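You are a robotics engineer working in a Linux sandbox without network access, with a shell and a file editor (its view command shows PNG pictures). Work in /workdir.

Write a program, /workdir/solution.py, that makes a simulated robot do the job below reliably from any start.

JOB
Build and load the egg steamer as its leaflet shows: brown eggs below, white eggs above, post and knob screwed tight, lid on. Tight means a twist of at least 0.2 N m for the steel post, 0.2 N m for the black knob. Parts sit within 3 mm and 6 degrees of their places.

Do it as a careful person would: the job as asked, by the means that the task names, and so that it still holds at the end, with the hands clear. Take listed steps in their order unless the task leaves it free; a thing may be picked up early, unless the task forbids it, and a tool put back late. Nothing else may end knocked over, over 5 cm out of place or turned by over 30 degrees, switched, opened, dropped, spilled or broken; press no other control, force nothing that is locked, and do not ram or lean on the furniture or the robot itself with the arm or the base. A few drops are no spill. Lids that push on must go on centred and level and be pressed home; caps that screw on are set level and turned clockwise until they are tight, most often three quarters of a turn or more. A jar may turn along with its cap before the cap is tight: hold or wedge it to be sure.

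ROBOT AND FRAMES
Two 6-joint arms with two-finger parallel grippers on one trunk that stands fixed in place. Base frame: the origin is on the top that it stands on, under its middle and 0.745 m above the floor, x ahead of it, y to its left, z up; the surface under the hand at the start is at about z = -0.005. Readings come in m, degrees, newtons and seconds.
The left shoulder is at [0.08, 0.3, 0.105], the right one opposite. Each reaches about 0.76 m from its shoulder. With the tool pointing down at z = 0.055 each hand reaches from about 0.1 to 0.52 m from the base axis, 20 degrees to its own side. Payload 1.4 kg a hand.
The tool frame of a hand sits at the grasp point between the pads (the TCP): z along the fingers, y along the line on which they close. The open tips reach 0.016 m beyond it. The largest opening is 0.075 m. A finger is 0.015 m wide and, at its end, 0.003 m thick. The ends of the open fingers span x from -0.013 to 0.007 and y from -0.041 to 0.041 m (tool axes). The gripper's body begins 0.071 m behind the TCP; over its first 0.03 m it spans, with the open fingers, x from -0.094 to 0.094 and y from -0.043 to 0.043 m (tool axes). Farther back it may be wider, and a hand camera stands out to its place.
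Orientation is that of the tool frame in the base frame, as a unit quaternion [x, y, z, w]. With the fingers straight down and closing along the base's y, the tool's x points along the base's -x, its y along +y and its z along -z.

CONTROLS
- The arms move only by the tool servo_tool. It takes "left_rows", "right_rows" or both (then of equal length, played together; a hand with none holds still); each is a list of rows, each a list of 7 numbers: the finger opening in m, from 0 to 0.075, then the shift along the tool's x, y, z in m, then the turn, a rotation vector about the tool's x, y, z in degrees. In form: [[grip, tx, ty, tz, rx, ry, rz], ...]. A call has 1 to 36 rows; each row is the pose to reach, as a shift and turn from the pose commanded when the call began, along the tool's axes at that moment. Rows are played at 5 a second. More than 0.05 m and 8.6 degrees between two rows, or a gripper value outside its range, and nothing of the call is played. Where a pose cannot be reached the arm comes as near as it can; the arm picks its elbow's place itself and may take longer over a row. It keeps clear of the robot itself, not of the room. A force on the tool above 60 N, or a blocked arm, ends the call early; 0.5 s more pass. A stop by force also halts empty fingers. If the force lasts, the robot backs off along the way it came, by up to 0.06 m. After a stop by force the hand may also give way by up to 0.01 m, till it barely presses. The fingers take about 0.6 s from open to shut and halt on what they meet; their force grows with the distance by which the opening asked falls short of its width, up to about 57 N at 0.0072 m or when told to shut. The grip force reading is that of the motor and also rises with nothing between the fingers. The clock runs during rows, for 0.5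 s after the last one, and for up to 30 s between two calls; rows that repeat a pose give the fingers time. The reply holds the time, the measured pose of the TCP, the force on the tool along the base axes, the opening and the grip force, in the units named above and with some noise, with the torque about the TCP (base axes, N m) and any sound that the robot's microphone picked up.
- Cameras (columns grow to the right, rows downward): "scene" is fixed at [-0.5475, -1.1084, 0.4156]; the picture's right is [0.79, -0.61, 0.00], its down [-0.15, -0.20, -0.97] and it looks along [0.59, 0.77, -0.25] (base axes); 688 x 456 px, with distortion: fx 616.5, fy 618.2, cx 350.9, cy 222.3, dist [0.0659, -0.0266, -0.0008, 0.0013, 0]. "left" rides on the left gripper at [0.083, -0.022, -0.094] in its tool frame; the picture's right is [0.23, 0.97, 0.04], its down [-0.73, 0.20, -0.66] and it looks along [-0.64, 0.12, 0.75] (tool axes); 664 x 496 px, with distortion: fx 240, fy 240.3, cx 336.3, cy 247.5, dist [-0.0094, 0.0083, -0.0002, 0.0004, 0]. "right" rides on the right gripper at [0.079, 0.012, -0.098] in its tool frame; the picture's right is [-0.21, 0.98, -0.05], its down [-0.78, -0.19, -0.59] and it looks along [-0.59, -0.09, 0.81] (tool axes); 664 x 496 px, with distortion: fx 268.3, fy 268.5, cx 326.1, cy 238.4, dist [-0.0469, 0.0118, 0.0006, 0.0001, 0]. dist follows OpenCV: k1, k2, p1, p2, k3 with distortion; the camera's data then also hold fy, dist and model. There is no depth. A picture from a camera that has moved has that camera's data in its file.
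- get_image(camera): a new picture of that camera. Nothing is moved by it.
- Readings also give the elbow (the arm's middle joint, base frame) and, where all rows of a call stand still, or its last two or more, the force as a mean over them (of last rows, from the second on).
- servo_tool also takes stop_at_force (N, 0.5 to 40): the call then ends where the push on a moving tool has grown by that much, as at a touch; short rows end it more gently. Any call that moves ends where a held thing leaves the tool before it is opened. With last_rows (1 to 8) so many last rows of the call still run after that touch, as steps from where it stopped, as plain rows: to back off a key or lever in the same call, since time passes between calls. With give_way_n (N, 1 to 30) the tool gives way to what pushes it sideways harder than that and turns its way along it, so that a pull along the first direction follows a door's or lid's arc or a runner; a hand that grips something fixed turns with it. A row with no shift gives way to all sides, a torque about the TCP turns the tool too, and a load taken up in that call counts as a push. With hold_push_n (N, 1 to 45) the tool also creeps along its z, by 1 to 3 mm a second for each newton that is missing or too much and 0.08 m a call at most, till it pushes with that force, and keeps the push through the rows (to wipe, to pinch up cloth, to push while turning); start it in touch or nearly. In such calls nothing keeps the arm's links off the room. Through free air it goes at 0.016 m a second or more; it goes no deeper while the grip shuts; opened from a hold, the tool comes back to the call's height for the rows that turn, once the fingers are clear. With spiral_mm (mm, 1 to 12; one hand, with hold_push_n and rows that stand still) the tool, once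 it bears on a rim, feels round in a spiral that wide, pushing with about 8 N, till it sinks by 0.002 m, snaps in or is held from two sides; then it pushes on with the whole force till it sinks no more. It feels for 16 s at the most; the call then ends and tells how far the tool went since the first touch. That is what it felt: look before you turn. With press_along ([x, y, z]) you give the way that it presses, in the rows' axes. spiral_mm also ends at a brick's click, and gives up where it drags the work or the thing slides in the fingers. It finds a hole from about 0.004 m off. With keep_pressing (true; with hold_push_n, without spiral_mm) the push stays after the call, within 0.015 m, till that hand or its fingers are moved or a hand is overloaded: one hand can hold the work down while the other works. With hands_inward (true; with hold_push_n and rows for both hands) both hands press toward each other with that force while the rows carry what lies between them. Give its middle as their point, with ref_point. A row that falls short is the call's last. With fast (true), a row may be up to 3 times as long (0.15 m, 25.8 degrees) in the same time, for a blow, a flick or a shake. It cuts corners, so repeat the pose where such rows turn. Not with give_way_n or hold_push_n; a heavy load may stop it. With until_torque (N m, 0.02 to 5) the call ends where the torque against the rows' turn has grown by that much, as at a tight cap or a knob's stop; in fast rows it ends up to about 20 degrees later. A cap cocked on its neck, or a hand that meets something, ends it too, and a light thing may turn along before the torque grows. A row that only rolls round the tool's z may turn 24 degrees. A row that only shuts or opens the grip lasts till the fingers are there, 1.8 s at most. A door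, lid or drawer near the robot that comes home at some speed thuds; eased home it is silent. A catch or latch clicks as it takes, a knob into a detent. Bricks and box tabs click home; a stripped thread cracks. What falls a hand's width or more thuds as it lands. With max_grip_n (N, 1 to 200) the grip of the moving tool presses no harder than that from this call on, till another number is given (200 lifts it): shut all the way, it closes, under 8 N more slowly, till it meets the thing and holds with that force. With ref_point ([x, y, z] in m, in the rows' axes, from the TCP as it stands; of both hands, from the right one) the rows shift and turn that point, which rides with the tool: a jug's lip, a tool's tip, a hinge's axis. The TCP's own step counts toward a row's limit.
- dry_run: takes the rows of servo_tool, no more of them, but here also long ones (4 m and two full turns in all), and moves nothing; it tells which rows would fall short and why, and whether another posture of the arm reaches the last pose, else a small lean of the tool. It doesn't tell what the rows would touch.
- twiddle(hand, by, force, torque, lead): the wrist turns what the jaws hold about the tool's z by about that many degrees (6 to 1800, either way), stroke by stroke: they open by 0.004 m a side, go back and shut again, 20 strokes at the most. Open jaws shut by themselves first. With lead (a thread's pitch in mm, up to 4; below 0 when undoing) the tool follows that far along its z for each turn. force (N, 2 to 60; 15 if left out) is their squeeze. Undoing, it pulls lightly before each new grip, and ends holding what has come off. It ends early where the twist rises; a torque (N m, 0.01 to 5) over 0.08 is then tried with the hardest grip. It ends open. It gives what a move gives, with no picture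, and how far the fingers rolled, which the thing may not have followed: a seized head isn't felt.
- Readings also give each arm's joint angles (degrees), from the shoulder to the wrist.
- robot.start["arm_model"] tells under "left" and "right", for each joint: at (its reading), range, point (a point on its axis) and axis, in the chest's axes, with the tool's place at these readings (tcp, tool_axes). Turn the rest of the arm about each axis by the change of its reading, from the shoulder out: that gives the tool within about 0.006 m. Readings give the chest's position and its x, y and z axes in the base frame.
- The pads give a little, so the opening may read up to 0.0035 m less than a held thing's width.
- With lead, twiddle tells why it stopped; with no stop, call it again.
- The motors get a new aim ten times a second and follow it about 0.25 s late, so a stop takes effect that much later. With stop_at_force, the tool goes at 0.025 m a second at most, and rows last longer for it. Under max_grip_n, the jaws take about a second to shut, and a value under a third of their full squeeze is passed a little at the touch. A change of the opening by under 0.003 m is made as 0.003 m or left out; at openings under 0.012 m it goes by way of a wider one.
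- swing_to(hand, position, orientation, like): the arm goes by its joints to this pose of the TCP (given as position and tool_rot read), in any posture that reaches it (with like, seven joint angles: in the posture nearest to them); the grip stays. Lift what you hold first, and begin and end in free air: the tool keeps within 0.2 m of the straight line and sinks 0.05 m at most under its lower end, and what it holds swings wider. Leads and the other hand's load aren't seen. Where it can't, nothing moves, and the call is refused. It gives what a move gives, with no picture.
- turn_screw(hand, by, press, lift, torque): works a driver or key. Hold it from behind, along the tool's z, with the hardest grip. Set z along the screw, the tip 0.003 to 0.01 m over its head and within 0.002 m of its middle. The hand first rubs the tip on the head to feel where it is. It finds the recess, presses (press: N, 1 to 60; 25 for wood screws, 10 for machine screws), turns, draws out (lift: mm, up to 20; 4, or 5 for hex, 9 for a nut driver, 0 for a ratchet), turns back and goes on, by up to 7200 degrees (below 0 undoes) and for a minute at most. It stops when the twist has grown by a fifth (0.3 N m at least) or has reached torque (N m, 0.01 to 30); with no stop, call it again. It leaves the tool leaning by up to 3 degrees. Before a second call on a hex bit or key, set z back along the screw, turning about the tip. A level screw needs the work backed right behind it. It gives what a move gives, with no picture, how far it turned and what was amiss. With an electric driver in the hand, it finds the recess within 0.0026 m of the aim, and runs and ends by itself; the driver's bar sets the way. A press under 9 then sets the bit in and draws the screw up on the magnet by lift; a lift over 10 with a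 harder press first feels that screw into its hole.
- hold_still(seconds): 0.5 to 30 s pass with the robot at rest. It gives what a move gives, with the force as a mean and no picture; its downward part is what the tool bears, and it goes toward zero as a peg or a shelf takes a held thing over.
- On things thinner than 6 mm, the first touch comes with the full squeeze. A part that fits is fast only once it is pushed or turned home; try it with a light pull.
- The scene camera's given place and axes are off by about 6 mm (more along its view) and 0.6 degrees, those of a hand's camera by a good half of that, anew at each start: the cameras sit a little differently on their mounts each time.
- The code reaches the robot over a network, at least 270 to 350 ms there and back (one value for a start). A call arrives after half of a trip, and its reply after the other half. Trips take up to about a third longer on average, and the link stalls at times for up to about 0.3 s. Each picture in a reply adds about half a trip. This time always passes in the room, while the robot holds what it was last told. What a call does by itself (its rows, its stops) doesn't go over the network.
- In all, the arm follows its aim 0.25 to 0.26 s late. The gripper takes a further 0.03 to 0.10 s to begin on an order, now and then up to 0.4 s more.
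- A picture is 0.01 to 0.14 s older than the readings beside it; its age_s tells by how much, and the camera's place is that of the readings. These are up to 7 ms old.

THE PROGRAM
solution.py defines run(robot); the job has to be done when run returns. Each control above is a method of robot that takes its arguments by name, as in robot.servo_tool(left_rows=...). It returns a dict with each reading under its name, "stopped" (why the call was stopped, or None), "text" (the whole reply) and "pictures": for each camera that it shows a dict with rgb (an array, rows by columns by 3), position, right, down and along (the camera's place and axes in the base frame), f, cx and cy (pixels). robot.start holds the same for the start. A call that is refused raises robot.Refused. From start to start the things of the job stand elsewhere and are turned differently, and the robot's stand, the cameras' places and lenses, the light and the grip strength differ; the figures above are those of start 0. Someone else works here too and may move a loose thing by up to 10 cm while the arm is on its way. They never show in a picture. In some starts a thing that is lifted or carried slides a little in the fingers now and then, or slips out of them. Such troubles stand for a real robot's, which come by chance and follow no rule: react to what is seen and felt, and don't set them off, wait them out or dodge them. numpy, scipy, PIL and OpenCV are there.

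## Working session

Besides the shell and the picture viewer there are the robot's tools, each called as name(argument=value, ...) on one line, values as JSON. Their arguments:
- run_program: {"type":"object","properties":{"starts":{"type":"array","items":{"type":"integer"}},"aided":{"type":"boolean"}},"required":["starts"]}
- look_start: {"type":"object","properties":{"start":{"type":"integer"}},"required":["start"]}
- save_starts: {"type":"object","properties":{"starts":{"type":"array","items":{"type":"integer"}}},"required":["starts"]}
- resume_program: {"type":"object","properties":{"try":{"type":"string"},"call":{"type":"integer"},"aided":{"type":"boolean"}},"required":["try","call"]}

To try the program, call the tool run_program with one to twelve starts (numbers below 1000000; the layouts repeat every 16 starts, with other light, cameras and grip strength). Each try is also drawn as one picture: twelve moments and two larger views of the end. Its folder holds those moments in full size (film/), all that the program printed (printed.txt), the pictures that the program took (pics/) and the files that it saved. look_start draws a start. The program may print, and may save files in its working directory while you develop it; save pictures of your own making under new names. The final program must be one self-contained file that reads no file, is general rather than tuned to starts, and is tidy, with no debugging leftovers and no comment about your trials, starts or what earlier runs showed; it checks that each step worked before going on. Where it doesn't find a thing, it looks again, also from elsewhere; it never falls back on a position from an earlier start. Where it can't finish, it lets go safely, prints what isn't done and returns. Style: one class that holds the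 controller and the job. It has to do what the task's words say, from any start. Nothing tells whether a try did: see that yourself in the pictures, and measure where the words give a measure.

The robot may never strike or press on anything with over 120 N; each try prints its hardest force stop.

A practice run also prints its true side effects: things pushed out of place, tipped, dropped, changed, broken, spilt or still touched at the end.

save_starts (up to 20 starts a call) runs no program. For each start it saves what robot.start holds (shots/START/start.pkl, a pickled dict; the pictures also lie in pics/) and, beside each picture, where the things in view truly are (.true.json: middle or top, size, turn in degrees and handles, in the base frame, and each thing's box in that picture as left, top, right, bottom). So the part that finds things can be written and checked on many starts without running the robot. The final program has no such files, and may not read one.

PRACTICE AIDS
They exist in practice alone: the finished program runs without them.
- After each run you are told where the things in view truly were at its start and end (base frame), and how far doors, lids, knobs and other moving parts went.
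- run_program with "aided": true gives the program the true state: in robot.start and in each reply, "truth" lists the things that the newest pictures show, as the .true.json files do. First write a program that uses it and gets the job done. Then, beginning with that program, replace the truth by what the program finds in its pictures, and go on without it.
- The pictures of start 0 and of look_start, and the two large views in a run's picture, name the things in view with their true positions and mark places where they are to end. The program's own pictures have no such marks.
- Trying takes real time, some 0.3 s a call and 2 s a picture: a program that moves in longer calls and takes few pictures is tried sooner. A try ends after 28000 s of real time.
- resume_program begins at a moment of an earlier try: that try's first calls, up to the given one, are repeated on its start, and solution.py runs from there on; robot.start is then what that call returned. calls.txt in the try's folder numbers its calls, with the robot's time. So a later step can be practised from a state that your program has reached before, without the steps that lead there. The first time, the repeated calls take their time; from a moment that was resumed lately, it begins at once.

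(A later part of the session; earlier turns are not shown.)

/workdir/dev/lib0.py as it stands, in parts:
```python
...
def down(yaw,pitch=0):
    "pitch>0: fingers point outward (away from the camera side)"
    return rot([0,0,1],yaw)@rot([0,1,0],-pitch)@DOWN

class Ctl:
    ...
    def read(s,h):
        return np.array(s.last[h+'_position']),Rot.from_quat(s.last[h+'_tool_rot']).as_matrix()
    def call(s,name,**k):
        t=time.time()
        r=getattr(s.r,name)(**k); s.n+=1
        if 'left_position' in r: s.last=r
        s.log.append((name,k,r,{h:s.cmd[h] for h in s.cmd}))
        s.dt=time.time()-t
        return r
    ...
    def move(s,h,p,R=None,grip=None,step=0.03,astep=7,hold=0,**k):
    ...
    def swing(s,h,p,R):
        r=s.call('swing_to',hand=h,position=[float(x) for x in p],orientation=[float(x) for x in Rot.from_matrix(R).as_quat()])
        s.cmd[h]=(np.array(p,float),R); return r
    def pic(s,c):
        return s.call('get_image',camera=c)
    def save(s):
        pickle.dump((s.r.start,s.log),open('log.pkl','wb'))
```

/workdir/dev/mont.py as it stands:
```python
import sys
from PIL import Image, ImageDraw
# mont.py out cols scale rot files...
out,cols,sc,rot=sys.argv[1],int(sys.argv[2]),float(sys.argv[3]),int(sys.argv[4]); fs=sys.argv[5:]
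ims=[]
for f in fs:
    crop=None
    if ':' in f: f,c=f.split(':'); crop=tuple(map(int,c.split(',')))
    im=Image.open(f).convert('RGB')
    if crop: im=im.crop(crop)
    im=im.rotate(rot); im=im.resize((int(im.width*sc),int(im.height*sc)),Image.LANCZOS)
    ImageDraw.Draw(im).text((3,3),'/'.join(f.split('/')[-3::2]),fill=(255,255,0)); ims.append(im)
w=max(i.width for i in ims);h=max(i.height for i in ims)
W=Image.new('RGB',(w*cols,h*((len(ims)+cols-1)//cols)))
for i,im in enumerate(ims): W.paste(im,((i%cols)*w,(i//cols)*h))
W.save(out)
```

View /workdir/dev/m.png

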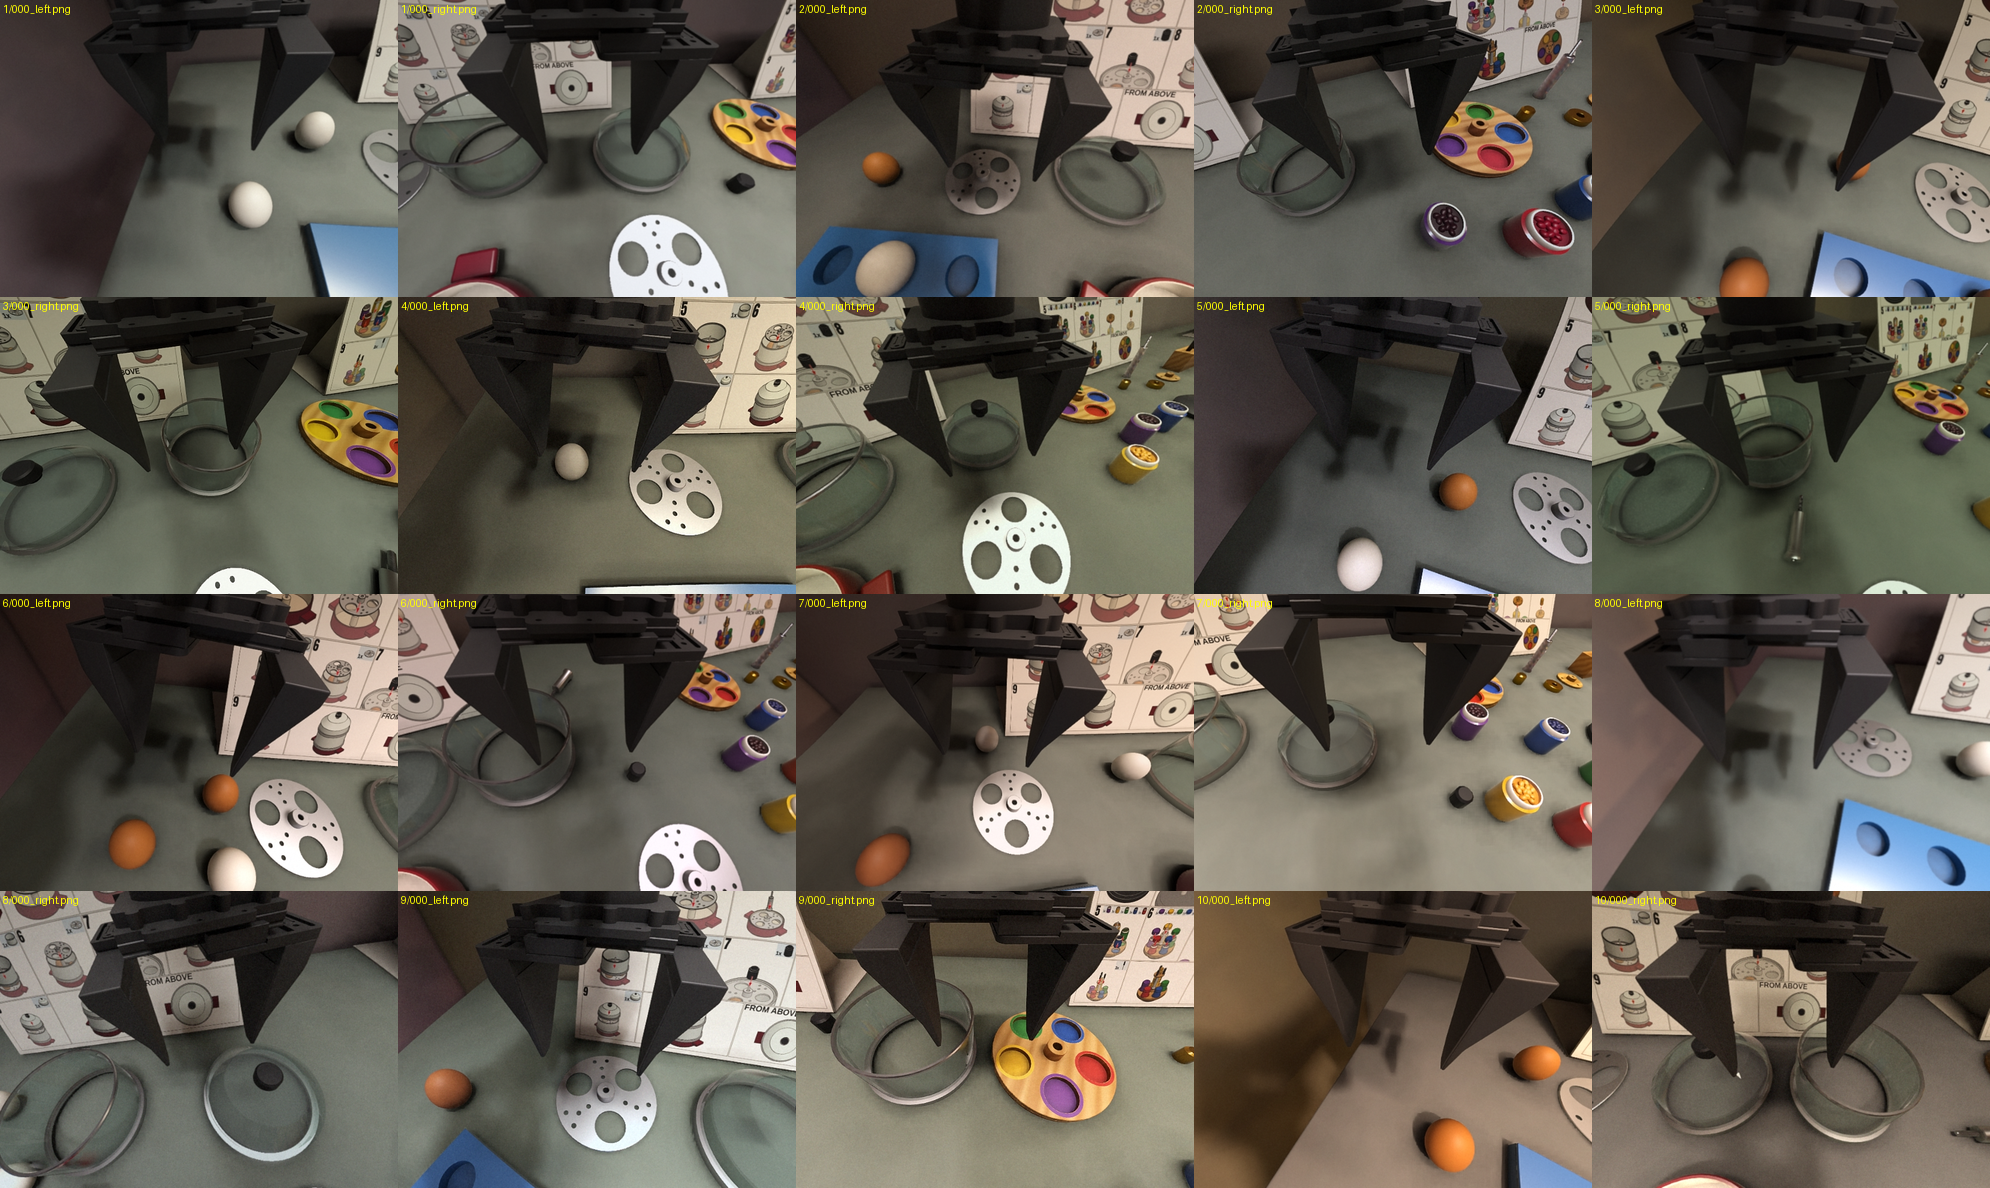

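```bash
cd /workdir; cat > dev/kin.py <<'E'
import numpy as np
from scipy.spatial.transform import Rotation as Rot
def Rx(a): c,s=np.cos(a),np.sin(a); return np.array([[1,0,0],[0,c,-s],[0,s,c]])
def Ry(a): c,s=np.cos(a),np.sin(a); return np.array([[c,0,s],[0,1,0],[-s,0,c]])
def Rz(a): c,s=np.cos(a),np.sin(a); return np.array([[c,-s,0],[s,c,0],[0,0,1]])
SIDE={'left':1,'right':-1}
PAR=np.array([0.06,0.3,0.105,0.02,0.264,0.2522,13.77,0.074,0.044,0.1663,0.0])
def canon(h,q):
    s=SIDE[h]; return np.radians([-s*q[0],q[1],q[3],q[4],-s*(q[5]-90),-s*q[6]])
def fk(h,a,P=PAR):
    s=SIDE[h]; R1=Rz(a[0]); p=np.array([P[0],s*P[1],P[2]])+R1@[P[3],0,0]
    p=p+R1@Ry(a[1])@[0,0,P[4]]
    p=p+R1@Ry(a[1]+a[2]-np.radians(P[6]))@[0,0,P[5]]
    R=R1@Ry(a[1]+a[2]+a[3]); p=p+R@[0,0,P[7]]
    R=R@Rx(a[4])@Rz(a[5]); return p+R@[P[8],P[10],P[9]],R
LO=np.radians([-148,-88,2,-88,-88,-118]);HI=np.radians([148,118,175,88,88,118])
def ik(h,p,R,P=PAR):
    s=SIDE[h]; W=np.asarray(p)-R@[P[8],P[10],P[9]]-[P[0],s*P[1],P[2]]
    a1=np.arctan2(W[1],W[0]); M=Rz(-a1)@R
    a5=-np.arcsin(M[1,2]); phi=np.arctan2(M[0,2],M[2,2])%(2*np.pi); a6=np.arctan2(M[1,0],M[1,1])
    r=np.hypot(W[0],W[1])-P[3]-P[7]*np.sin(phi); z=W[2]-P[7]*np.cos(phi)
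    c=(r*r+z*z-P[4]**2-P[5]**2)/(2*P[4]*P[5])
    if abs(c)>1: return None
    e=np.arccos(c); a2=np.arctan2(r,z)-np.arctan2(P[5]*np.sin(e),P[4]+P[5]*np.cos(e)); a3=e+np.radians(P[6])
    return np.array([a1,a2,a3,phi-a2-a3,a5,a6])
def margin(a):
    return -99 if a is None else np.degrees(min((a-LO).min(),(HI-a).min(),a[2]-np.radians(20)))
E
python3 - <<'E'
import sys;sys.path.insert(0,'/workdir/dev')
from kin import *
import pickle
np.set_printoptions(precision=2,suppress=True,linewidth=200)
st,log=pickle.load(open('/workdir/runs/003_start0/log.pkl','rb'))
rs=[l[2] for l in log if 'left_position' in l[2]]+[pickle.load(open('/workdir/shots/14/start.pkl','rb'))]
for r in rs:
  for h in('right','left') if r is rs[-1] else ('right',):
    a=canon(h,r[h+'_joint angles']);p,R=fk(h,a);R0=Rot.from_quat(r[h+'_tool_rot']).as_matrix()
    print((p-r[h+'_position'])*1000,np.degrees(Rot.from_matrix(R@R0.T).as_rotvec()),np.degrees(ik(h,p,R)-a))
print(log[1][2]['truth'][:3])
print(rs[-1]['text'])
for s in range(16):
    m=pickle.load(open(f'/workdir/shots/{s}/start.pkl','rb'))['arm_model']; print(m['left']['point'][0],m['right']['point'][0],m['right']['range']==m['left']['range'],end=' ')
E
```

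```text
[-0.09 -0.13  0.13] [ 0.08 -0.05 -0.02] [ 0. -0.  0. -0.  0.  0.]
[-0.03  0.11  0.23] [-0.07 -0.06 -0.02] [ 0.  0. -0.  0.  0.  0.]
[ 0.15 -0.26  0.43] [ 0.07 -0.14 -0.03] [-0.  0.  0.  0.  0. -0.]
[-0.04  0.39  0.04] [0.04 0.08 0.05] [-0.  0. -0.  0. -0. -0.]
[-0.13  0.15 -0.  ] [-0.01 -0.07 -0.01] [ 0. -0.  0. -0.  0. -0.]
[-0.13  0.15 -0.1 ] [-0.    0.05 -0.01] [ 0. -0.  0. -0.  0. -0.]
[-0.16 -0.02  0.11] [-0.02 -0.06  0.06] [-0. -0.  0. -0. -0. -0.]
[-0.24 -0.12 -0.37] [ 0.05  0.07 -0.  ] [-0.  0. -0. -0.  0. -0.]
[-0.14 -0.12 -0.17] [0.03 0.01 0.  ] [ 0. -0.  0.  0.  0.  0.]
[{'name': 'steamer base', 'centre': [0.257, -0.12, 0.024], 'size': [0.179, 0.133, 0.057], 'yaw': -97.0, 'tilt': 0, 'foot_top_z': [-0.005, 0.053]}, {'name': 'egg rack', 'centre': [-0.031, -0.42, 0.003], 'size': [0.12, 0.12, 0.015], 'yaw': 178.0, 'tilt': 0, 'foot_top_z': [-0.005, 0.011]}, {'name': 'glass collar', 'centre': [0.385, -0.366, 0.033], 'size': [0.142, 0.142, 0.075], 'yaw': 71.0, 'tilt': 0, 'foot_top_z': [-0.005, 0.071]}]
time_s: 0.0
left_position: [0.1613, 0.5411, 0.1266]
left_tool_rot: [0.0, 1.0, 0.003, -0.002]
left_contact_force: [1.1, -1.4, 0.1]
left_ft_torque: [0.03, 0.01, 0.0]
left_gripper_width: 0.075
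left_grip_force: 0.0
left_joint angles: [-58.7, 1.8, 0.0, 102.5, 75.5, 90.4, -58.7]
left_elbow: [0.0749, 0.324, 0.3692]
right_position: [0.3967, -0.2954, 0.1239]
right_tool_rot: [0.0, 1.0, 0.003, -0.009]
right_contact_force: [-0.3, -0.6, -0.1]
right_ft_torque: [0.03, -0.03, -0.03]
right_gripper_width: 0.075
right_grip_force: 0.1
right_joint angles: [0.5, 25.5, 0.0, 73.8, 81.8, 89.6, 0.5]
right_elbow: [0.1942, -0.299, 0.343]
chest position: [-0.0001, 0.0001, 0.105]
chest axes: [[1.0, 0.0, 0.0], [0.0, 1.0, 0.0], [0.0, 0.0, 1.0]]
[0.06, 0.3, -0.0409] [0.06, -0.3, -0.0409] True [0.06, 0.3, -0.0409] [0.06, -0.3, -0.0409] True [0.06, 0.3, -0.0409] [0.06, -0.3, -0.0409] True [0.06, 0.3, -0.0409] [0.06, -0.3, -0.0409] True [0.06, 0.3, -0.0409] [0.06, -0.3, -0.0409] True [0.06, 0.3, -0.0409] [0.06, -0.3, -0.0409] True [0.06, 0.3, -0.0409] [0.06, -0.3, -0.0409] True [0.06, 0.3, -0.0409] [0.06, -0.3, -0.0409] True [0.06, 0.3, -0.0409] [0.06, -0.3, -0.0409] True [0.06, 0.3, -0.0409] [0.06, -0.3, -0.0409] True [0.06, 0.3, -0.0409] [0.06, -0.3, -0.0409] True [0.06, 0.3, -0.0409] [0.06, -0.3, -0.0409] True [0.06, 0.3, -0.0409] [0.06, -0.3, -0.0409] True [0.06, 0.3, -0.0409] [0.06, -0.3, -0.0409] True [0.06, 0.3, -0.0409] [0.06, -0.3, -0.0409] True [0.06, 0.3, -0.0409] [0.06, -0.3, -0.0409] True 
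```

```bash
cd /workdir; cat >> dev/lib0.py <<'E'
    def qread(s,h):
        return canon(h,s.last[h+'_joint angles'])
    def jrep(s,h,tag=''):
        p,R=s.read(h); pc,Rc=s.cmd[h]; a=ik(h,pc,Rc)
        print(s.n,tag,'t',s.last['time_s'],'p',(p*1000).round(1),'err',((p-pc)*1000).round(1),'dq',np.degrees(s.qread(h)-a).round(1),'F',s.last[h+'_contact_force'],s.last['stopped'] or '',[k for k in s.last if 'reach' in k] or '')
    def go(s,h,p,R,grip=None,hold=1):
        p0,R0=s.cmd[h]; a0=ik(h,p0,R0); a1=ik(h,p,R)
        assert margin(a1)>0,(p,a1)
        if grip is not None: s.grip[h]=grip
        n=1
        while True:
            P=[fk(h,a0+(a1-a0)*i/n) for i in range(n+1)]
            if all(np.linalg.norm(a[0]-b[0])<0.035 and Rot.from_matrix(a[1].T@b[1]).magnitude()<np.radians(7.5) for a,b in zip(P,P[1:])): break
            n+=1
        P=P[1:]+[P[-1]]*hold
        while P:
            Q,P=P[:20],P[20:]; p0,R0=s.cmd[h]
            rows=[[float(x) for x in [s.grip[h],*(R0.T@(a-p0)),*np.degrees(Rot.from_matrix(R0.T@b).as_rotvec())]] for a,b in Q]
            s.cmd[h]=Q[-1]; r=s.call('servo_tool',**{h+'_rows':rows})
        return r
E
cat dev/kin.py dev/lib0.py > solution.py; cat >> solution.py <<'E'
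def run(robot):
    np.set_printoptions(suppress=True,linewidth=200)
    c=Ctl(robot); h='right'
    r=c.swing(h,[0.33,-0.25,0.13],down(0,0)); print(r['text']); c.jrep(h,'swing')
    c.call('hold_still',seconds=2); c.jrep(h,'hold')
    p=np.array([0.33,-0.25,0.13])
    for ax in range(3):
        for d in [1]*5+[-1]*10+[1]*5:
            p[ax]+=0.002*d; c.move(h,p); c.jrep(h,'xyz'[ax]+str(d))
    for k in range(3):
        c.move(h,p+np.array([0.05,0.05,-0.03])*(-1)**k*[1,1,(-1)**k]); c.jrep(h,'far')
        c.move(h,p); c.jrep(h,'back')
        c.call('hold_still',seconds=3); c.jrep(h,'hold')
    print(c.r.dry_run(right_rows=[[0.075,0,0,0,0,0,0],[0.075,0,0,-0.2,0,0,0]]))
    c.save()
E
```

```text
(no output)
```

run_program(starts=[15], aided=true)

```text
start 15: the program ran to its end; ended at 90 s after 72 calls; force stops 0; side effects: none; picture: runs/004_start15/film.png
truly, at the start (base frame, m): steamer base middle [0.302, 0.018, 0.022], turned -100.0 degrees; egg rack middle [0.21, -0.15, 0.0], turned -5.0 degrees; glass collar middle [0.434, -0.16, 0.032], turned -174.0 degrees; egg rack middle [0.517, 0.375, 0.0], turned 160.0 degrees; glass lid middle [0.464, 0.033, 0.033], turned 87.0 degrees; brown egg middle [0.145, 0.119, 0.02], turned -137.0 degrees; brown egg middle [0.121, 0.221, 0.02], turned 169.0 degrees; brown egg middle [0.026, 0.174, 0.02], turned 146.0 degrees; white egg middle [0.431, 0.191, 0.02], turned 167.0 degrees; white egg middle [0.166, 0.025, 0.02], turned 148.0 degrees; white egg middle [0.151, 0.343, 0.02], turned 96.0 degrees; steel post middle [0.31, -0.323, 0.002], turned 135.0 degrees; black knob middle [0.191, -0.244, 0.005], turned 131.0 degrees; egg holder middle [0.289, 0.293, 0.0], turned -96.0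 degrees; purple topping pot middle [0.324, -0.494, 0.017], turned 75.0 degrees; yellow topping pot middle [0.192, -0.396, 0.017], turned 124.0 degrees
truly, at the end (base frame, m): steamer base middle [0.302, 0.018, 0.022], turned -100.0 degrees; egg rack middle [0.21, -0.15, 0.0], turned -5.0 degrees; glass collar middle [0.434, -0.16, 0.032], turned -174.0 degrees; egg rack middle [0.517, 0.375, 0.0], turned 160.0 degrees; glass lid middle [0.464, 0.033, 0.033], turned 87.0 degrees; brown egg middle [0.145, 0.119, 0.02], turned -137.0 degrees; brown egg middle [0.121, 0.221, 0.02], turned 169.0 degrees; brown egg middle [0.026, 0.174, 0.02], turned 146.0 degrees; white egg middle [0.431, 0.191, 0.02], turned 167.0 degrees; white egg middle [0.166, 0.025, 0.02], turned 148.0 degrees; white egg middle [0.151, 0.343, 0.02], turned 96.0 degrees; steel post middle [0.31, -0.323, 0.002], turned 135.0 degrees; black knob middle [0.191, -0.244, 0.005], turned 131.0 degrees; egg holder middle [0.289, 0.293, 0.0], turned -96.0 degrees; yellow topping pot middle [0.192, -0.396, 0.017], turned 124.0 degrees; purple topping pot middle [0.324, -0.494, 0.017], turned 75.0 degrees
', 'right hand would fall short': 'row 2 (row 2: joint 4 at its end (1 is at the shoulder); short by 0.155 m and 0.0 degrees; no clear posture reaches the last pose from here)', 'truth': [{'name': 'steamer base', 'centre': [0.302, 0.018, 0.022], 'size': [0.189, 0.141, 0.06], 'yaw': -100.0, 'tilt': 0, 'foot_top_z': [-0.008, 0.052]}, {'name': 'egg rack', 'centre': [0.21, -0.15, 0.0], 'size': [0.127, 0.127, 0.016], 'yaw': -5.0, 'tilt': 0, 'foot_top_z': [-0.008, 0.008]}, {'name': 'glass collar', 'centre': [0.434, -0.16, 0.032], 'size': [0.15, 0.15, 0.079], 'yaw': -174.0, 'tilt': 0, 'foot_top_z': [-0.008, 0.071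]}, {'name': 'egg rack', 'centre': [0.517, 0.375, 0.0], 'size': [0.127, 0.127, 0.016], 'yaw': 160.0, 'tilt': 0, 'foot_top_z': [-0.008, 0.008]}, {'name': 'glass lid', 'centre': [0.464, 0.033, 0.033], 'size': [0.15, 0.15, 0.082], 'yaw': 87.0, 'tilt': 0, 'foot_top_z': [-0.008, 0.074]}, {'name': 'brown egg', 'centre': [0.145, 0.119, 0.02], 'size': [0.044, 0.044, 0.057], 'yaw': -137.0, 'tilt': 0, 'foot_top_z': [-0.008, 0.048]}, {'name': 'brown egg', 'centre': [0.121, 0.221, 0.02], 'size': [0.044, 0.044, 0.057], 'yaw': 169.0, 'tilt': 0, 'foot_top_z': [-0.008, 0.048]}, {'name': 'brown egg', 'centre': [0.026, 0.174, 0.02], 'size': [0.044, 0.044, 0.057], 'yaw': 146.0, 'tilt': 0, 'foot_top_z': [-0.008, 0.048]}, {'name': 'white egg', 'centre': [0.431, 0.191, 0.02], 'size': [0.044, 0.044, 0.057], 'yaw': 167.0, 'tilt': 0, 'foot_top_z': [-0.008, 0.048]}, {'name': 'white egg', 'centre': [0.166, 0.025, 0.02], 'size': [0.044, 0.044, 0.057], 'yaw': 148.0, 'tilt': 0, 'foot_top_z': [-0.008, 0.048]}, {'name': 'white egg', 'centre': [0.151, 0.343, 0.02], 'size': [0.044, 0.044, 0.057], 'yaw': 96.0, 'tilt': 0, 'foot_top_z': [-0.008, 0.048]}, {'name': 'steel post', 'centre': [0.31, -0.323, 0.002], 'size': [0.024, 0.024, 0.08], 'yaw': 135.0, 'tilt': 93, 'foot_top_z': [-0.013, 0.016]}, {'name': 'black knob', 'centre': [0.191, -0.244, 0.005], 'size': [0.024, 0.024, 0.026], 'yaw': 131.0, 'tilt': 0, 'foot_top_z': [-0.008, 0.018]}, {'name': 'egg holder', 'centre': [0.289, 0.293, 0.0], 'size': [0.211, 0.141, 0.017], 'yaw': -96.0, 'tilt': 0, 'foot_top_z': [-0.008, 0.009]}, {'name': 'yellow topping pot', 'centre': [0.192, -0.396, 0.017], 'size': [0.044, 0.044, 0.05], 'yaw': 124.0, 'tilt': 0, 'foot_top_z': [-0.008, 0.042]}, {'name': 'purple topping pot', 'centre': [0.324, -0.494, 0.017], 'size': [0.044, 0.044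, 0.05], 'yaw': 75.0, 'tilt': 0, 'foot_top_z': [-0.008, 0.042]}], 'pictures': {}}
```

```bash
cd /workdir; sed -n 17,93p runs/004_start15/printed.txt | cut -c1-200 | sed 's/  */ /g; s/p \[[^]]*\]//'
```

```text
right_elbow: [0.128, -0.2889, 0.3649]
chest position: [-0.0, 0.0, 0.1052]
chest axes: [[1.0, 0.0, 0.0], [0.0, 1.0, 0.0], [0.0, 0.0, 1.0]]
1 swing t 1.1  err [ 2.5 0.4 -0.4] dq [-0.1 0.6 -0.6 0.2 -0.4 -0.3] F [3.7, 0.4, 1.7] 
2 hold t 4.0  err [ 2.2 0.6 -0.4] dq [-0.1 0.6 -0.6 0.2 -0.4 -0.3] F [3.5, 0.3, 1.3] 
3 x1 t 5.0  err [ 0.3 0.8 -0.3] dq [-0.1 0.3 -0.2 0.1 -0.4 -0.2] F [0.7, -0.3, -0.3] 
4 x1 t 6.1  err [-1.5 0.7 -0.3] dq [-0. -0.2 0.4 0.1 -0.4 -0.1] F [-1.3, -1.1, -1.3] 
5 x1 t 7.2  err [-2.1 0.6 0.5] dq [-0.1 -0.5 0.4 0. -0.4 -0.2] F [-3.7, -0.8, -1.4] 
6 x1 t 8.3  err [-2.7 1. -0.5] dq [-0. -0.4 0.6 -0.1 -0.4 -0. ] F [-5.0, -1.6, -2.7] 
7 x1 t 9.4  err [-2.4 0.8 -0.4] dq [ 0. -0.4 0.7 -0.1 -0.4 -0.1] F [-3.1, -0.8, -2.1] 
8 x-1 t 10.4  err [-0.5 0.7 -0.4] dq [-0.1 -0. 0.1 0. -0.4 -0.1] F [-1.7, 0.0, -0.9] 
9 x-1 t 11.5  err [ 1.4 1.1 -0.5] dq [-0.1 0.4 -0.3 0. -0.4 -0.1] F [1.9, 0.8, 1.7] 
10 x-1 t 12.5  err [ 1.7 1.1 -1.8] dq [-0.1 0.7 -0.4 0.1 -0.4 -0.1] F [3.6, 0.8, 1.9] 
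11 x-1 t 13.6  err [ 1.6 0. -1.8] dq [-0.2 0.8 -0.5 0.1 -0.4 -0.3] F [4.2, -0.2, 1.8] 
12 x-1 t 14.7  err [ 2.3 0.3 -0.9] dq [-0.2 0.8 -0.7 0.2 -0.4 -0.3] F [3.2, 0.4, 1.3] 
13 x-1 t 15.8  err [ 1.4 0. -0.8] dq [-0.2 0.6 -0.5 0.2 -0.4 -0.3] F [2.7, 0.4, 1.7] 
14 x-1 t 16.8  err [ 1.4 0.2 -0.9] dq [-0.3 0.7 -0.5 0.2 -0.4 -0.4] F [4.2, 0.6, 2.2] 
15 x-1 t 17.9  err [ 1.4 -0.4 -0.6] dq [-0.3 0.6 -0.5 0.3 -0.4 -0.4] F [3.8, -0.2, 2.2] 
16 x-1 t 19.0  err [ 1.2 -0.3 -0.4] dq [-0.4 0.6 -0.5 0.4 -0.4 -0.4] F [3.8, 0.0, 1.3] 
17 x-1 t 20.1  err [ 1.5 -0.5 -0.3] dq [-0.3 0.7 -0.7 0.4 -0.4 -0.4] F [3.8, 0.5, 1.3] 
18 x1 t 21.1  err [-0.1 -0.1 -0.4] dq [-0.2 0.3 -0.2 0.3 -0.4 -0.3] F [-0.4, -0.7, -0.8] 
19 x1 t 22.2  err [-2. -0.1 -0.3] dq [-0.1 -0.1 0.3 0.2 -0.4 -0.2] F [-1.3, -0.6, -0.8] 
20 x1 t 23.2  err [-3.7 -0.2 -0.3] dq [-0.2 -0.5 0.7 0.1 -0.4 -0.2] F [-3.0, -0.4, -1.7] 
21 x1 t 24.3  err [-3.9 0.1 0.3] dq [-0.1 -0.7 0.8 0. -0.4 -0.1] F [-3.4, -0.7, -1.4] 
22 x1 t 25.4  err [-3. 0.3 0.2] dq [-0. -0.5 0.6 0.1 -0.4 -0.1] F [-3.5, 0.6, -1.0] 
23 y1 t 26.6  err [-3. 0. 0.1] dq [-0.1 -0.5 0.6 0.1 -0.4 -0.2] F [-3.0, -1.1, -1.9] 
24 y1 t 27.6  err [-3.3 -0.6 0.1] dq [-0.3 -0.5 0.7 0. -0.4 -0.4] F [-2.5, -1.2, -1.4] 
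25 y1 t 28.7  err [-2.8 -0.6 0.1] dq [-0.2 -0.5 0.6 0. -0.4 -0.3] F [-3.0, -0.7, -0.7] 
26 y1 t 29.8  err [-2.9 -0.9 0.2] dq [-0.3 -0.5 0.7 0. -0.4 -0.4] F [-0.4, -1.0, 0.5] 
27 y1 t 30.8  err [-2.8 -1.3 -0.1] dq [-0.3 -0.6 0.7 -0. -0.4 -0.4] F [-2.7, -1.6, -2.6] 
28 y-1 t 31.9  err [-2.7 0. 0. ] dq [-0.2 -0.5 0.6 0. -0.4 -0.1] F [-3.0, -0.6, -2.1] 
29 y-1 t 32.9  err [-2.2 1.5 0. ] dq [ 0.1 -0.3 0.4 0. -0.4 0.2] F [-2.2, -0.1, -0.7] 
30 y-1 t 34.0  err [-1.9 2.2 -0.2] dq [ 0.2 -0.2 0.4 0. -0.4 0.3] F [-0.4, 0.8, 0.3] 
31 y-1 t 35.1  err [-1.4 2.6 -0.2] dq [ 0.2 -0.2 0.3 0.1 -0.4 0.4] F [-4.1, 0.2, -1.8] 
32 y-1 t 36.2  err [-1.3 2.4 -0.1] dq [ 0.3 -0.1 0.2 0.1 -0.4 0.4] F [-0.9, 0.7, -0.7] 
33 y-1 t 37.2  err [-1.2 3. -0.2] dq [ 0.3 -0. 0.1 -0. -0.4 0.4] F [-0.3, -0.1, -0.1] 
34 y-1 t 38.3  err [-0.9 3.4 -0.2] dq [ 0.4 0. 0.1 -0. -0.4 0.5] F [0.2, 0.2, 0.4] 
35 y-1 t 39.4  err [-0.5 3. -0.3] dq [ 0.3 0.1 -0. 0.1 -0.4 0.5] F [-0.6, 0.8, 0.1] 
36 y-1 t 40.4  err [-0.3 3.6 -0.2] dq [ 0.4 0.2 -0.1 0.1 -0.4 0.5] F [-0.2, 0.4, -0.3] 
37 y-1 t 41.5  err [ 0.2 3.2 -0.2] dq [ 0.3 0.2 -0.1 0. -0.4 0.5] F [1.2, 0.0, 0.5] 
38 y1 t 42.6  err [ 0.1 1.6 -0.2] dq [ 0.1 0.2 -0.1 0. -0.4 0.2] F [0.6, 0.5, 0.5] 
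39 y1 t 43.7  err [ 0. 0.9 -0.4] dq [-0.1 0.1 -0. -0. -0.4 -0.1] F [1.6, 0.3, 1.1] 
40 y1 t 44.8  err [-0.4 -0.4 -0.4] dq [-0.2 0. 0.1 -0. -0.4 -0.3] F [0.8, 0.1, -0.2] 
41 y1 t 45.9  err [-0.4 -0.3 -0.3] dq [-0.2 -0. 0.1 -0. -0.4 -0.3] F [0.6, -1.3, 0.6] 
42 y1 t 47.0  err [-1. -0.4 -0.2] dq [-0.2 -0.1 0.2 -0. -0.4 -0.3] F [-0.7, -1.3, 0.1] 
43 z1 t 48.0  err [-2. 0. -1.7] dq [-0.1 -0.1 0.6 -0.1 -0.4 -0.2] F [-1.9, -1.7, -2.2] 
44 z1 t 49.1  err [-1. 0. -0.4] dq [-0.1 -0.1 0.3 -0. -0.4 -0.2] F [-3.5, -2.1, -3.4] 
45 z1 t 50.2  err [-0.9 0.3 -1.2] dq [-0.1 -0.1 0.5 -0.3 -0.4 -0.2] F [-3.8, -0.4, -3.0] 
46 z1 t 51.3  err [-1.8 0.8 -1.9] dq [-0. -0.2 0.7 -0.3 -0.4 -0.1] F [-1.8, -1.4, -1.1] 
47 z1 t 52.3  err [-1.6 0.6 -2.1] dq [-0. -0.2 0.8 -0.3 -0.4 -0.1] F [-1.3, -2.3, -1.7] 
48 z-1 t 53.4  err [-1.6 0.6 -0.2] dq [-0. -0.2 0.3 0. -0.4 -0.1] F [0.5, 0.3, -0.9] 
49 z-1 t 54.5  err [-1. 0.4 1.7] dq [-0. -0.1 -0.2 0.4 -0.4 -0.1] F [-0.3, -0.5, -0.1] 
50 z-1 t 55.6  err [0.1 1.2 2.9] dq [-0. -0.1 -0.5 0.5 -0.4 -0.1] F [1.2, -0.1, 2.5] 
51 z-1 t 56.9  err [0.1 1. 3.9] dq [-0. -0.1 -0.8 0.6 -0.4 -0.1] F [0.8, -0.8, 1.6] 
52 z-1 t 57.9  err [0.4 1.1 3.7] dq [-0. -0.1 -0.8 0.6 -0.4 -0.1] F [1.0, 0.4, 1.2] 
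53 z-1 t 59.0  err [0.4 1. 3.1] dq [-0. -0.1 -0.5 0.4 -0.4 -0. ] F [1.7, -0.7, 2.3] 
54 z-1 t 60.1  err [-0.3 0.8 1.3] dq [-0. -0.1 -0.1 0.2 -0.4 -0.1] F [2.0, 0.5, 1.0] 
55 z-1 t 61.2  err [0. 1. 1.6] dq [-0. -0.1 -0.2 0.2 -0.4 -0.1] F [1.1, -0.5, 1.4] 
56 z-1 t 62.2  err [0.8 1. 1.9] dq [-0. -0.1 -0.3 0.2 -0.4 -0.1] F [0.6, 0.5, 0.8] 
57 z-1 t 63.3  err [0.7 0.9 2.9] dq [-0.1 -0.1 -0.5 0.3 -0.4 -0.1] F [1.0, -0.9, 1.8] 
58 z1 t 64.3  err [0.7 0.8 1. ] dq [-0.1 -0.1 -0.1 -0.1 -0.4 -0.1] F [-0.4, 0.4, 0.5] 
59 z1 t 65.5  err [-0.3 0.2 -0.9] dq [-0.2 -0.1 0.4 -0.3 -0.4 -0.1] F [1.1, 0.5, 0.5] 
60 z1 t 66.7  err [-1.8 0.2 -1.1] dq [-0.1 -0.1 0.4 -0. -0.4 -0.1] F [-2.6, -1.0, -1.4] 
61 z1 t 67.8  err [-1.7 -0.5 -2.2] dq [-0.2 -0.1 0.7 -0.3 -0.4 -0.1] F [-1.1, -0.5, -1.8] 
62 z1 t 68.8  err [-1.5 0.4 -2.9] dq [-0.1 -0.1 0.8 -0.4 -0.4 -0.1] F [-2.0, -0.3, -2.1] 
63 far t 70.3  err [-4.3 -3.8 2. ] dq [-0.6 -0.8 0.8 0.4 -0.5 -0.7] F [-4.4, -3.0, -1.8] 
64 back t 71.8  err [2.9 2.4 0.6] dq [ 0.1 0.4 -0.7 -0. -0.4 0.2] F [3.8, 1.5, 1.6] 
65 hold t 75.6  err [2.9 2.4 0.6] dq [ 0.1 0.4 -0.7 -0. -0.4 0.2] F [2.7, 0.9, 1.8] 
66 far t 77.1  err [ 2.2 2. -0.9] dq [ 0.2 0.7 -0.5 0.1 -0.3 0.3] F [3.4, 1.1, 2.4] 
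67 back t 78.6  err [-2.6 -2.2 -0.2] dq [-0.5 -0.8 0.9 -0.3 -0.4 -0.5] F [-5.0, -1.8, -3.1] 
68 hold t 82.5  err [-2.5 -2.1 -0.2] dq [-0.5 -0.8 0.9 -0.3 -0.4 -0.6] F [-3.5, -1.3, -1.8] 
69 far t 83.9  err [-3.7 -4.4 1.6] dq [-0.7 -0.7 0.7 0.4 -0.5 -0.8] F [-4.9, -2.2, -3.1] 
70 back t 85.4  err [ 4.8 1. -3.2] dq [-0.1 0.8 -0.3 -0.8 -0.4 -0. ] F [2.3, 1.6, 1.8] 
71 hold t 89.2  err [ 4.7 0.9 -3.1] dq [-0.1 0.8 -0.3 -0.8 -0.4 -0. ] F [3.1, 1.2, 1.6] 
{'stopped': None, 'text': 'right hand would fall short: row 2 (row 2: joint 4 at its end (1 is at the shoulder); short by 0.155 m and 0.0 degrees; no clear posture reaches the last pose from here)', '
```

```bash
cd /workdir; cat dev/kin.py dev/lib0.py > solution.py; cat >> solution.py <<'E'
def run(robot):
    np.set_printoptions(suppress=True,linewidth=200)
    c=Ctl(robot); h='right'
    T={}
    for o in robot.start['truth']: T.setdefault(o['name'],np.array(o['centre']))
    c.swing(h,[0.33,-0.25,0.13],down(0,0))
    def view(name,z,yaw,pitch,roll=0,back=0.0):
        p=T[name].copy(); az=np.degrees(np.arctan2(p[1]-SIDE[h]*0.3,p[0]-0.06))
        R=down(az+yaw,pitch)@Rx(np.radians(roll)); p=p-R[:,2]*z+R[:,0]*back
        if margin(ik(h,p,R))<2: print('skip',name,z,yaw,pitch); return
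        c.go(h,p,R); c.jrep(h,name); c.pic(h)
    def up():
        p,R=c.cmd[h]; 
        for z in(0.13,0.12,0.11):
            q=np.array([p[0],p[1],max(z,p[2])])
            if margin(ik(h,q,R))>1: c.go(h,q,R); break
    for a in [(0.1,0,0),(0.1,60,0),(0.1,100,0),(0.1,30,0),(0.1,0,0),(0.1,-60,0),(0.1,0,-25),(0.1,0,0,20),(0.1,0,0,-20),(0.06,0,0,0,0.02),(0.035,0,0,0,0.0)]: view('egg rack',*a)
    up()
    for a in [(0.1,0,0),(0.05,0,0),(0.04,0,-30)]: view('black knob',*a)
    up()
    for a in [(0.1,0,0),(0.04,0,0),(0.04,50,0),(0.04,50,20),(0.04,-40,0),(0.04,-40,25),(0.04,100,0)]: view('steel post',*a)
    up()
    for a in [(0.1,0,0),(0.1,0,25),(0.075,0,0),(0.075,60,0),(0.075,-60,0),(0.1,0,-20)]: view('glass collar',*a)
    up()
    for a in [(0.1,0,0),(0.1,0,25),(0.06,0,0),(0.06,60,0),(0.06,-60,0),(0.07,0,25),(0.1,0,-20),(0.1,0,0,20)]: view('steamer base',*a)
    up()
    for a in [(0.1,0,25),(0.08,0,40),(0.07,0,20),(0.08,40,25)]: view('glass lid',*a)
    up()
    for a in [(0.1,0,0),(0.06,0,0),(0.06,0,25)]:
        T['e']=np.array([.166,.025,.02]); view('e',*a)
    c.save()
E
```

```text
(no output)
```

run_program(starts=[15], aided=true)

```text
start 15: the program ran to its end; ended at 117 s after 77 calls; force stops 0; side effects: none; picture: runs/005_start15/film.png
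truly, at the start (base frame, m): steamer base middle [0.302, 0.018, 0.022], turned -100.0 degrees; egg rack middle [0.21, -0.15, 0.0], turned -5.0 degrees; glass collar middle [0.434, -0.16, 0.032], turned -174.0 degrees; egg rack middle [0.517, 0.375, 0.0], turned 160.0 degrees; glass lid middle [0.464, 0.033, 0.033], turned 87.0 degrees; brown egg middle [0.145, 0.119, 0.02], turned -137.0 degrees; brown egg middle [0.121, 0.221, 0.02], turned 169.0 degrees; brown egg middle [0.026, 0.174, 0.02], turned 146.0 degrees; white egg middle [0.431, 0.191, 0.02], turned 167.0 degrees; white egg middle [0.166, 0.025, 0.02], turned 148.0 degrees; white egg middle [0.151, 0.343, 0.02], turned 96.0 degrees; steel post middle [0.31, -0.323, 0.002], turned 135.0 degrees; black knob middle [0.191, -0.244, 0.005], turned 131.0 degrees; egg holder middle [0.289, 0.293, 0.0], turned -96.0 degrees; purple topping pot middle [0.324, -0.494, 0.017], turned 75.0 degrees; yellow topping pot middle [0.192, -0.396, 0.017], turned 124.0 degrees
truly, at the end (base frame, m): steamer base middle [0.302, 0.018, 0.022], turned -100.0 degrees; egg rack middle [0.21, -0.15, 0.0], turned -5.0 degrees; glass collar middle [0.434, -0.16, 0.032], turned -174.0 degrees; egg rack middle [0.517, 0.375, 0.0], turned 160.0 degrees; glass lid middle [0.464, 0.033, 0.033], turned 87.0 degrees; brown egg middle [0.145, 0.119, 0.02], turned -137.0 degrees; brown egg middle [0.121, 0.221, 0.02], turned 169.0 degrees; brown egg middle [0.026, 0.174, 0.02], turned 146.0 degrees; white egg middle [0.431, 0.191, 0.02], turned 167.0 degrees; white egg middle [0.166, 0.025, 0.02], turned 148.0 degrees; white egg middle [0.151, 0.343, 0.02], turned 96.0 degrees; steel post middle [0.31, -0.323, 0.002], turned 135.0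 degrees; black knob middle [0.191, -0.244, 0.005], turned 131.0 degrees; egg holder middle [0.289, 0.293, 0.0], turned -96.0 degrees; egg steamer leaflet middle [0.668, 0.028, 0.134], turned -91.0 degrees
.6  7.9] dq [-0.1 -0.  -1.8  2.2  0.1  0.7] F [3.5, -0.3, 0.5]  
35 steel post t 48.5 p [ 300.9 -332.5   49.5] err [0.6 0.1 9.9] dq [ 0.5 -0.4 -2.1  2.6  0.7  0.5] F [2.6, 0.0, 1.2]  
37 steel post t 52.7 p [ 307.8 -321.    51.4] err [-2.2  2.   9.4] dq [ 0.2 -1.5 -0.6  1.7 -0.3 -0.2] F [-1.3, 0.8, -0.6]  
39 steel post t 55.0 p [ 299.8 -311.6   48.6] err [ 1.7 -0.6 10.3] dq [-0.6  0.  -2.7  3.  -0.6 -0.7] F [2.5, -1.4, 0.5]  
42 steel post t 61.5 p [ 307.7 -324.8   50.2] err [-2.3 -1.8  8.2] dq [-0.  -1.  -0.9  1.9  0.5  0.6] F [-2.1, -1.0, -1.7]  
skip glass collar 0.1 0 0
45 glass collar t 67.0 p [ 389.1 -174.8  130.9] err [-5.3  0.   8.3] dq [ 0.3 -0.7 -1.2  2.5 -0.2  0.1] F [-3.0, -1.1, -2.1]  
skip glass collar 0.075 0 0
47 glass collar t 70.4 p [ 432.5 -161.9  119.4] err [-1.5 -1.9 12.4] dq [-0.2 -0.6 -1.9  2.1  0.1  0.5] F [-5.2, -2.5, -2.3]  
49 glass collar t 75.4 p [ 433.9 -158.3  117. ] err [-0.1  1.7 10. ] dq [ 0.2  0.3 -2.7  2.2  0.  -0.2] F [-0.4, 0.3, -1.3]  
skip glass collar 0.1 0 -20
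skip steamer base 0.1 0 0
52 steamer base t 80.9 p [280.3 -13.7 120.5] err [3.9 1.9 7.9] dq [-0.5  1.1 -3.2  2.6 -0.3  0.3] F [2.3, 3.0, 0.9]  
54 steamer base t 83.3 p [302.3  17.8  93.7] err [ 0.3 -0.2 11.7] dq [ 0.1  0.2 -3.2  2.8  0.2  0.2] F [-3.2, -4.4, -3.1]  
56 steamer base t 86.8 p [304.4  18.4  87.2] err [2.4 0.4 5.2] dq [-0.2  1.3 -3.2  2.5  0.2  0.5] F [2.6, 3.6, 1.5]  
58 steamer base t 91.8 p [302.4  19.1  87.5] err [0.4 1.1 5.5] dq [ 0.1  1.1 -3.1  2.6  0.1 -0.6] F [2.0, 1.5, 0.8]  
60 steamer base t 95.2 p [285.9  -5.6  93.2] err [ 1.8 -0.1  7.8] dq [-0.2  0.4 -2.3  2.4 -0.1  0.2] F [3.5, 4.6, 2.1]  
skip steamer base 0.1 0 -20
skip steamer base 0.1 0 0
63 glass lid t 99.3 p [427.9   5.7 135. ] err [-3.5 -0.4 11.4] dq [ 0.3 -0.4 -1.9  2.2  0.3  0.3] F [-3.2, -1.6, -1.4]  
65 glass lid t 101.6 p [424.6   2.9 100. ] err [0.3 2.6 5.7] dq [ 0.2  0.5 -2.1  2.   0.   0.2] F [4.0, 3.9, 2.4]  
67 glass lid t 103.8 p [444.1  20.5 119.6] err [-1.4  2.7 20.8] dq [ 0.5 -0.6 -3.6  2.4  0.5  0.2] F [-3.9, -1.2, -0.4]  
69 glass lid t 106.6 p [459.    2.  113.4] err [1.2 2.2 7.9] dq [ 0.2  1.9 -5.2  3.4  0.3  0.4] F [6.0, 5.1, 2.1]  
72 e t 111.5 p [168.1  30.5 126.9] err [2.1 5.5 6.9] dq [-0.1  1.1 -3.3  1.6 -0.4 -0.5] F [1.9, 4.8, 1.9]  
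74 e t 113.5 p [165.2  24.7  88.9] err [-0.8 -0.3  8.9] dq [-0.   0.2 -2.1  2.5 -0.4 -0.3] F [1.2, 4.1, -0.1]  
76 e t 115.9 p [158.5   1.5  83.1] err [0.4 0.6 8.7] dq [-0.1  0.2 -2.3  2.7 -0.4 -0.3] F [2.4, 3.4, 1.5]
```

```bash
cd /workdir; head -20 runs/005_start15/printed.txt | cut -c1-200 | sed 's/  */ /g'; f=(runs/005_start15/pics/*_right.png); echo ${f[@]##*/}; python3 dev/mont.py dev/m.png 6 0.5 180 ${f[@]:1}
```

```text
2 egg rack t 3.6 p [ 211.4 -149.6 101.3] err [1.4 0.4 1.3] dq [-0.5 0.4 -0.8 0.5 -0.4 0.1] F [1.9, 1.8, 1.6] 
4 egg rack t 7.1 p [ 211.1 -147.9 100.8] err [1.1 2.1 0.8] dq [-0.1 0.4 -0.6 0. -0.2 0.6] F [2.0, 1.5, 1.3] 
6 egg rack t 9.9 p [ 212. -148.2 100.4] err [2. 1.8 0.4] dq [-0.4 0.3 -0.3 -0.3 -0.1 0.3] F [1.6, 1.5, 1.1] 
8 egg rack t 13.6 p [ 208. -153.4 100. ] err [-2. -3.4 0. ] dq [-0.1 -0.4 0.4 0.4 -0.1 -0.9] F [-2.6, -1.2, -1.2] 
10 egg rack t 16.1 p [ 207.3 -151.5 99.4] err [-2.7 -1.5 -0.6] dq [ 0.3 -0.5 0.6 0. -0. -0.5] F [-0.7, -0.6, -1.5] 
12 egg rack t 19.6 p [ 211.8 -148.1 100.1] err [1.8 1.9 0.1] dq [ 0.1 0.3 -0.3 -0.3 0. -0.5] F [0.1, 1.3, 0.4] 
skip egg rack 0.1 0 -25
14 egg rack t 23.0 p [ 184.9 -126.9 92. ] err [-0.9 -1.1 -2. ] dq [-0.5 -0.2 0.6 -0.5 -0.7 0.3] F [-0.8, -2.7, -0.9] 
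16 egg rack t 25.8 p [ 236.6 -173.9 93.3] err [ 2.4 0.3 -0.7] dq [ 0.1 0.8 -0.6 0.1 0.4 0.2] F [2.0, 3.0, 0.5] 
18 egg rack t 28.0 p [ 196.9 -163.5 61.5] err [1. 0.6 1.5] dq [-0.4 0.4 -0.7 0.5 -0.5 -0.7] F [1.9, 1.3, 0.5] 
20 egg rack t 29.8 p [ 211.2 -148.9 40.5] err [1.2 1.1 5.5] dq [-0.3 -0.9 -0.6 0.7 -0.5 -0.4] F [-0.8, 0.5, 1.6] 
23 black knob t 33.9 p [ 189.5 -241.6 107.6] err [-1.5 2.4 2.6] dq [ 0.9 0. -0.6 0.7 -0. 0.6] F [1.5, 1.6, 1.8] 
25 black knob t 35.7 p [ 192.1 -241.9 68.6] err [ 1.1 2.1 13.6] dq [ 0.5 -0.9 -2.6 3. -0. 0.5] F [-0.9, 0.6, 1.5] ['right hand out of reach, approached as far as the arm can']
27 black knob t 38.4 p [ 207.5 -236.3 48.4] err [-1.9 -0.2 8.8] dq [ 0.4 -1.7 -0.2 1.6 0.3 0.4] F [-1.8, -1.6, 0.4] 
29 steel post t 41.2 p [ 306.2 -319.8 106.5] err [-3.8 3.2 4.5] dq [ 0.7 0.3 -1.1 2.3 0.1 0.7] F [0.3, 1.2, -1.8] 
31 steel post t 43.2 p [ 310.9 -321.2 54.6] err [ 0.9 1.8 12.6] dq [ 0.4 -1.1 -1.7 2.4 0.1 0.4] F [1.1, 0.3, 1.2] 
33 steel post t 46.2 p [ 310.1 -323.6 49.9] err [ 0.1 -0.6 7.9] dq [-0.1 -0. -1.8 2.2 0.1 0.7] F [3.5, -0.3, 0.5] 
35 steel post t 48.5 p [ 300.9 -332.5 49.5] err [0.6 0.1 9.9] dq [ 0.5 -0.4 -2.1 2.6 0.7 0.5] F [2.6, 0.0, 1.2] 
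37 steel post t 52.7 p [ 307.8 -321. 51.4] err [-2.2 2. 9.4] dq [ 0.2 -1.5 -0.6 1.7 -0.3 -0.2] F [-1.3, 0.8, -0.6] 
39 steel post t 55.0 p [ 299.8 -311.6 48.6] err [ 1.7 -0.6 10.3] dq [-0.6 0. -2.7 3. -0.6 -0.7] F [2.5, -1.4, 0.5] 
000_right.png 003_right.png 006_right.png 008_right.png 011_right.png 013_right.png 016_right.png 018_right.png 021_right.png 023_right.png 025_right.png 029_right.png 031_right.png 034_right.png 036_right.png 038_right.png 041_right.png 043_right.png 046_right.png 049_right.png 053_right.png 057_right.png 059_right.png 062_right.png 066_right.png 068_right.png 071_right.png 073_right.png 076_right.png 080_right.png 082_right.png 085_right.png 087_right.png 091_right.png 093_right.png 095_right.png
```

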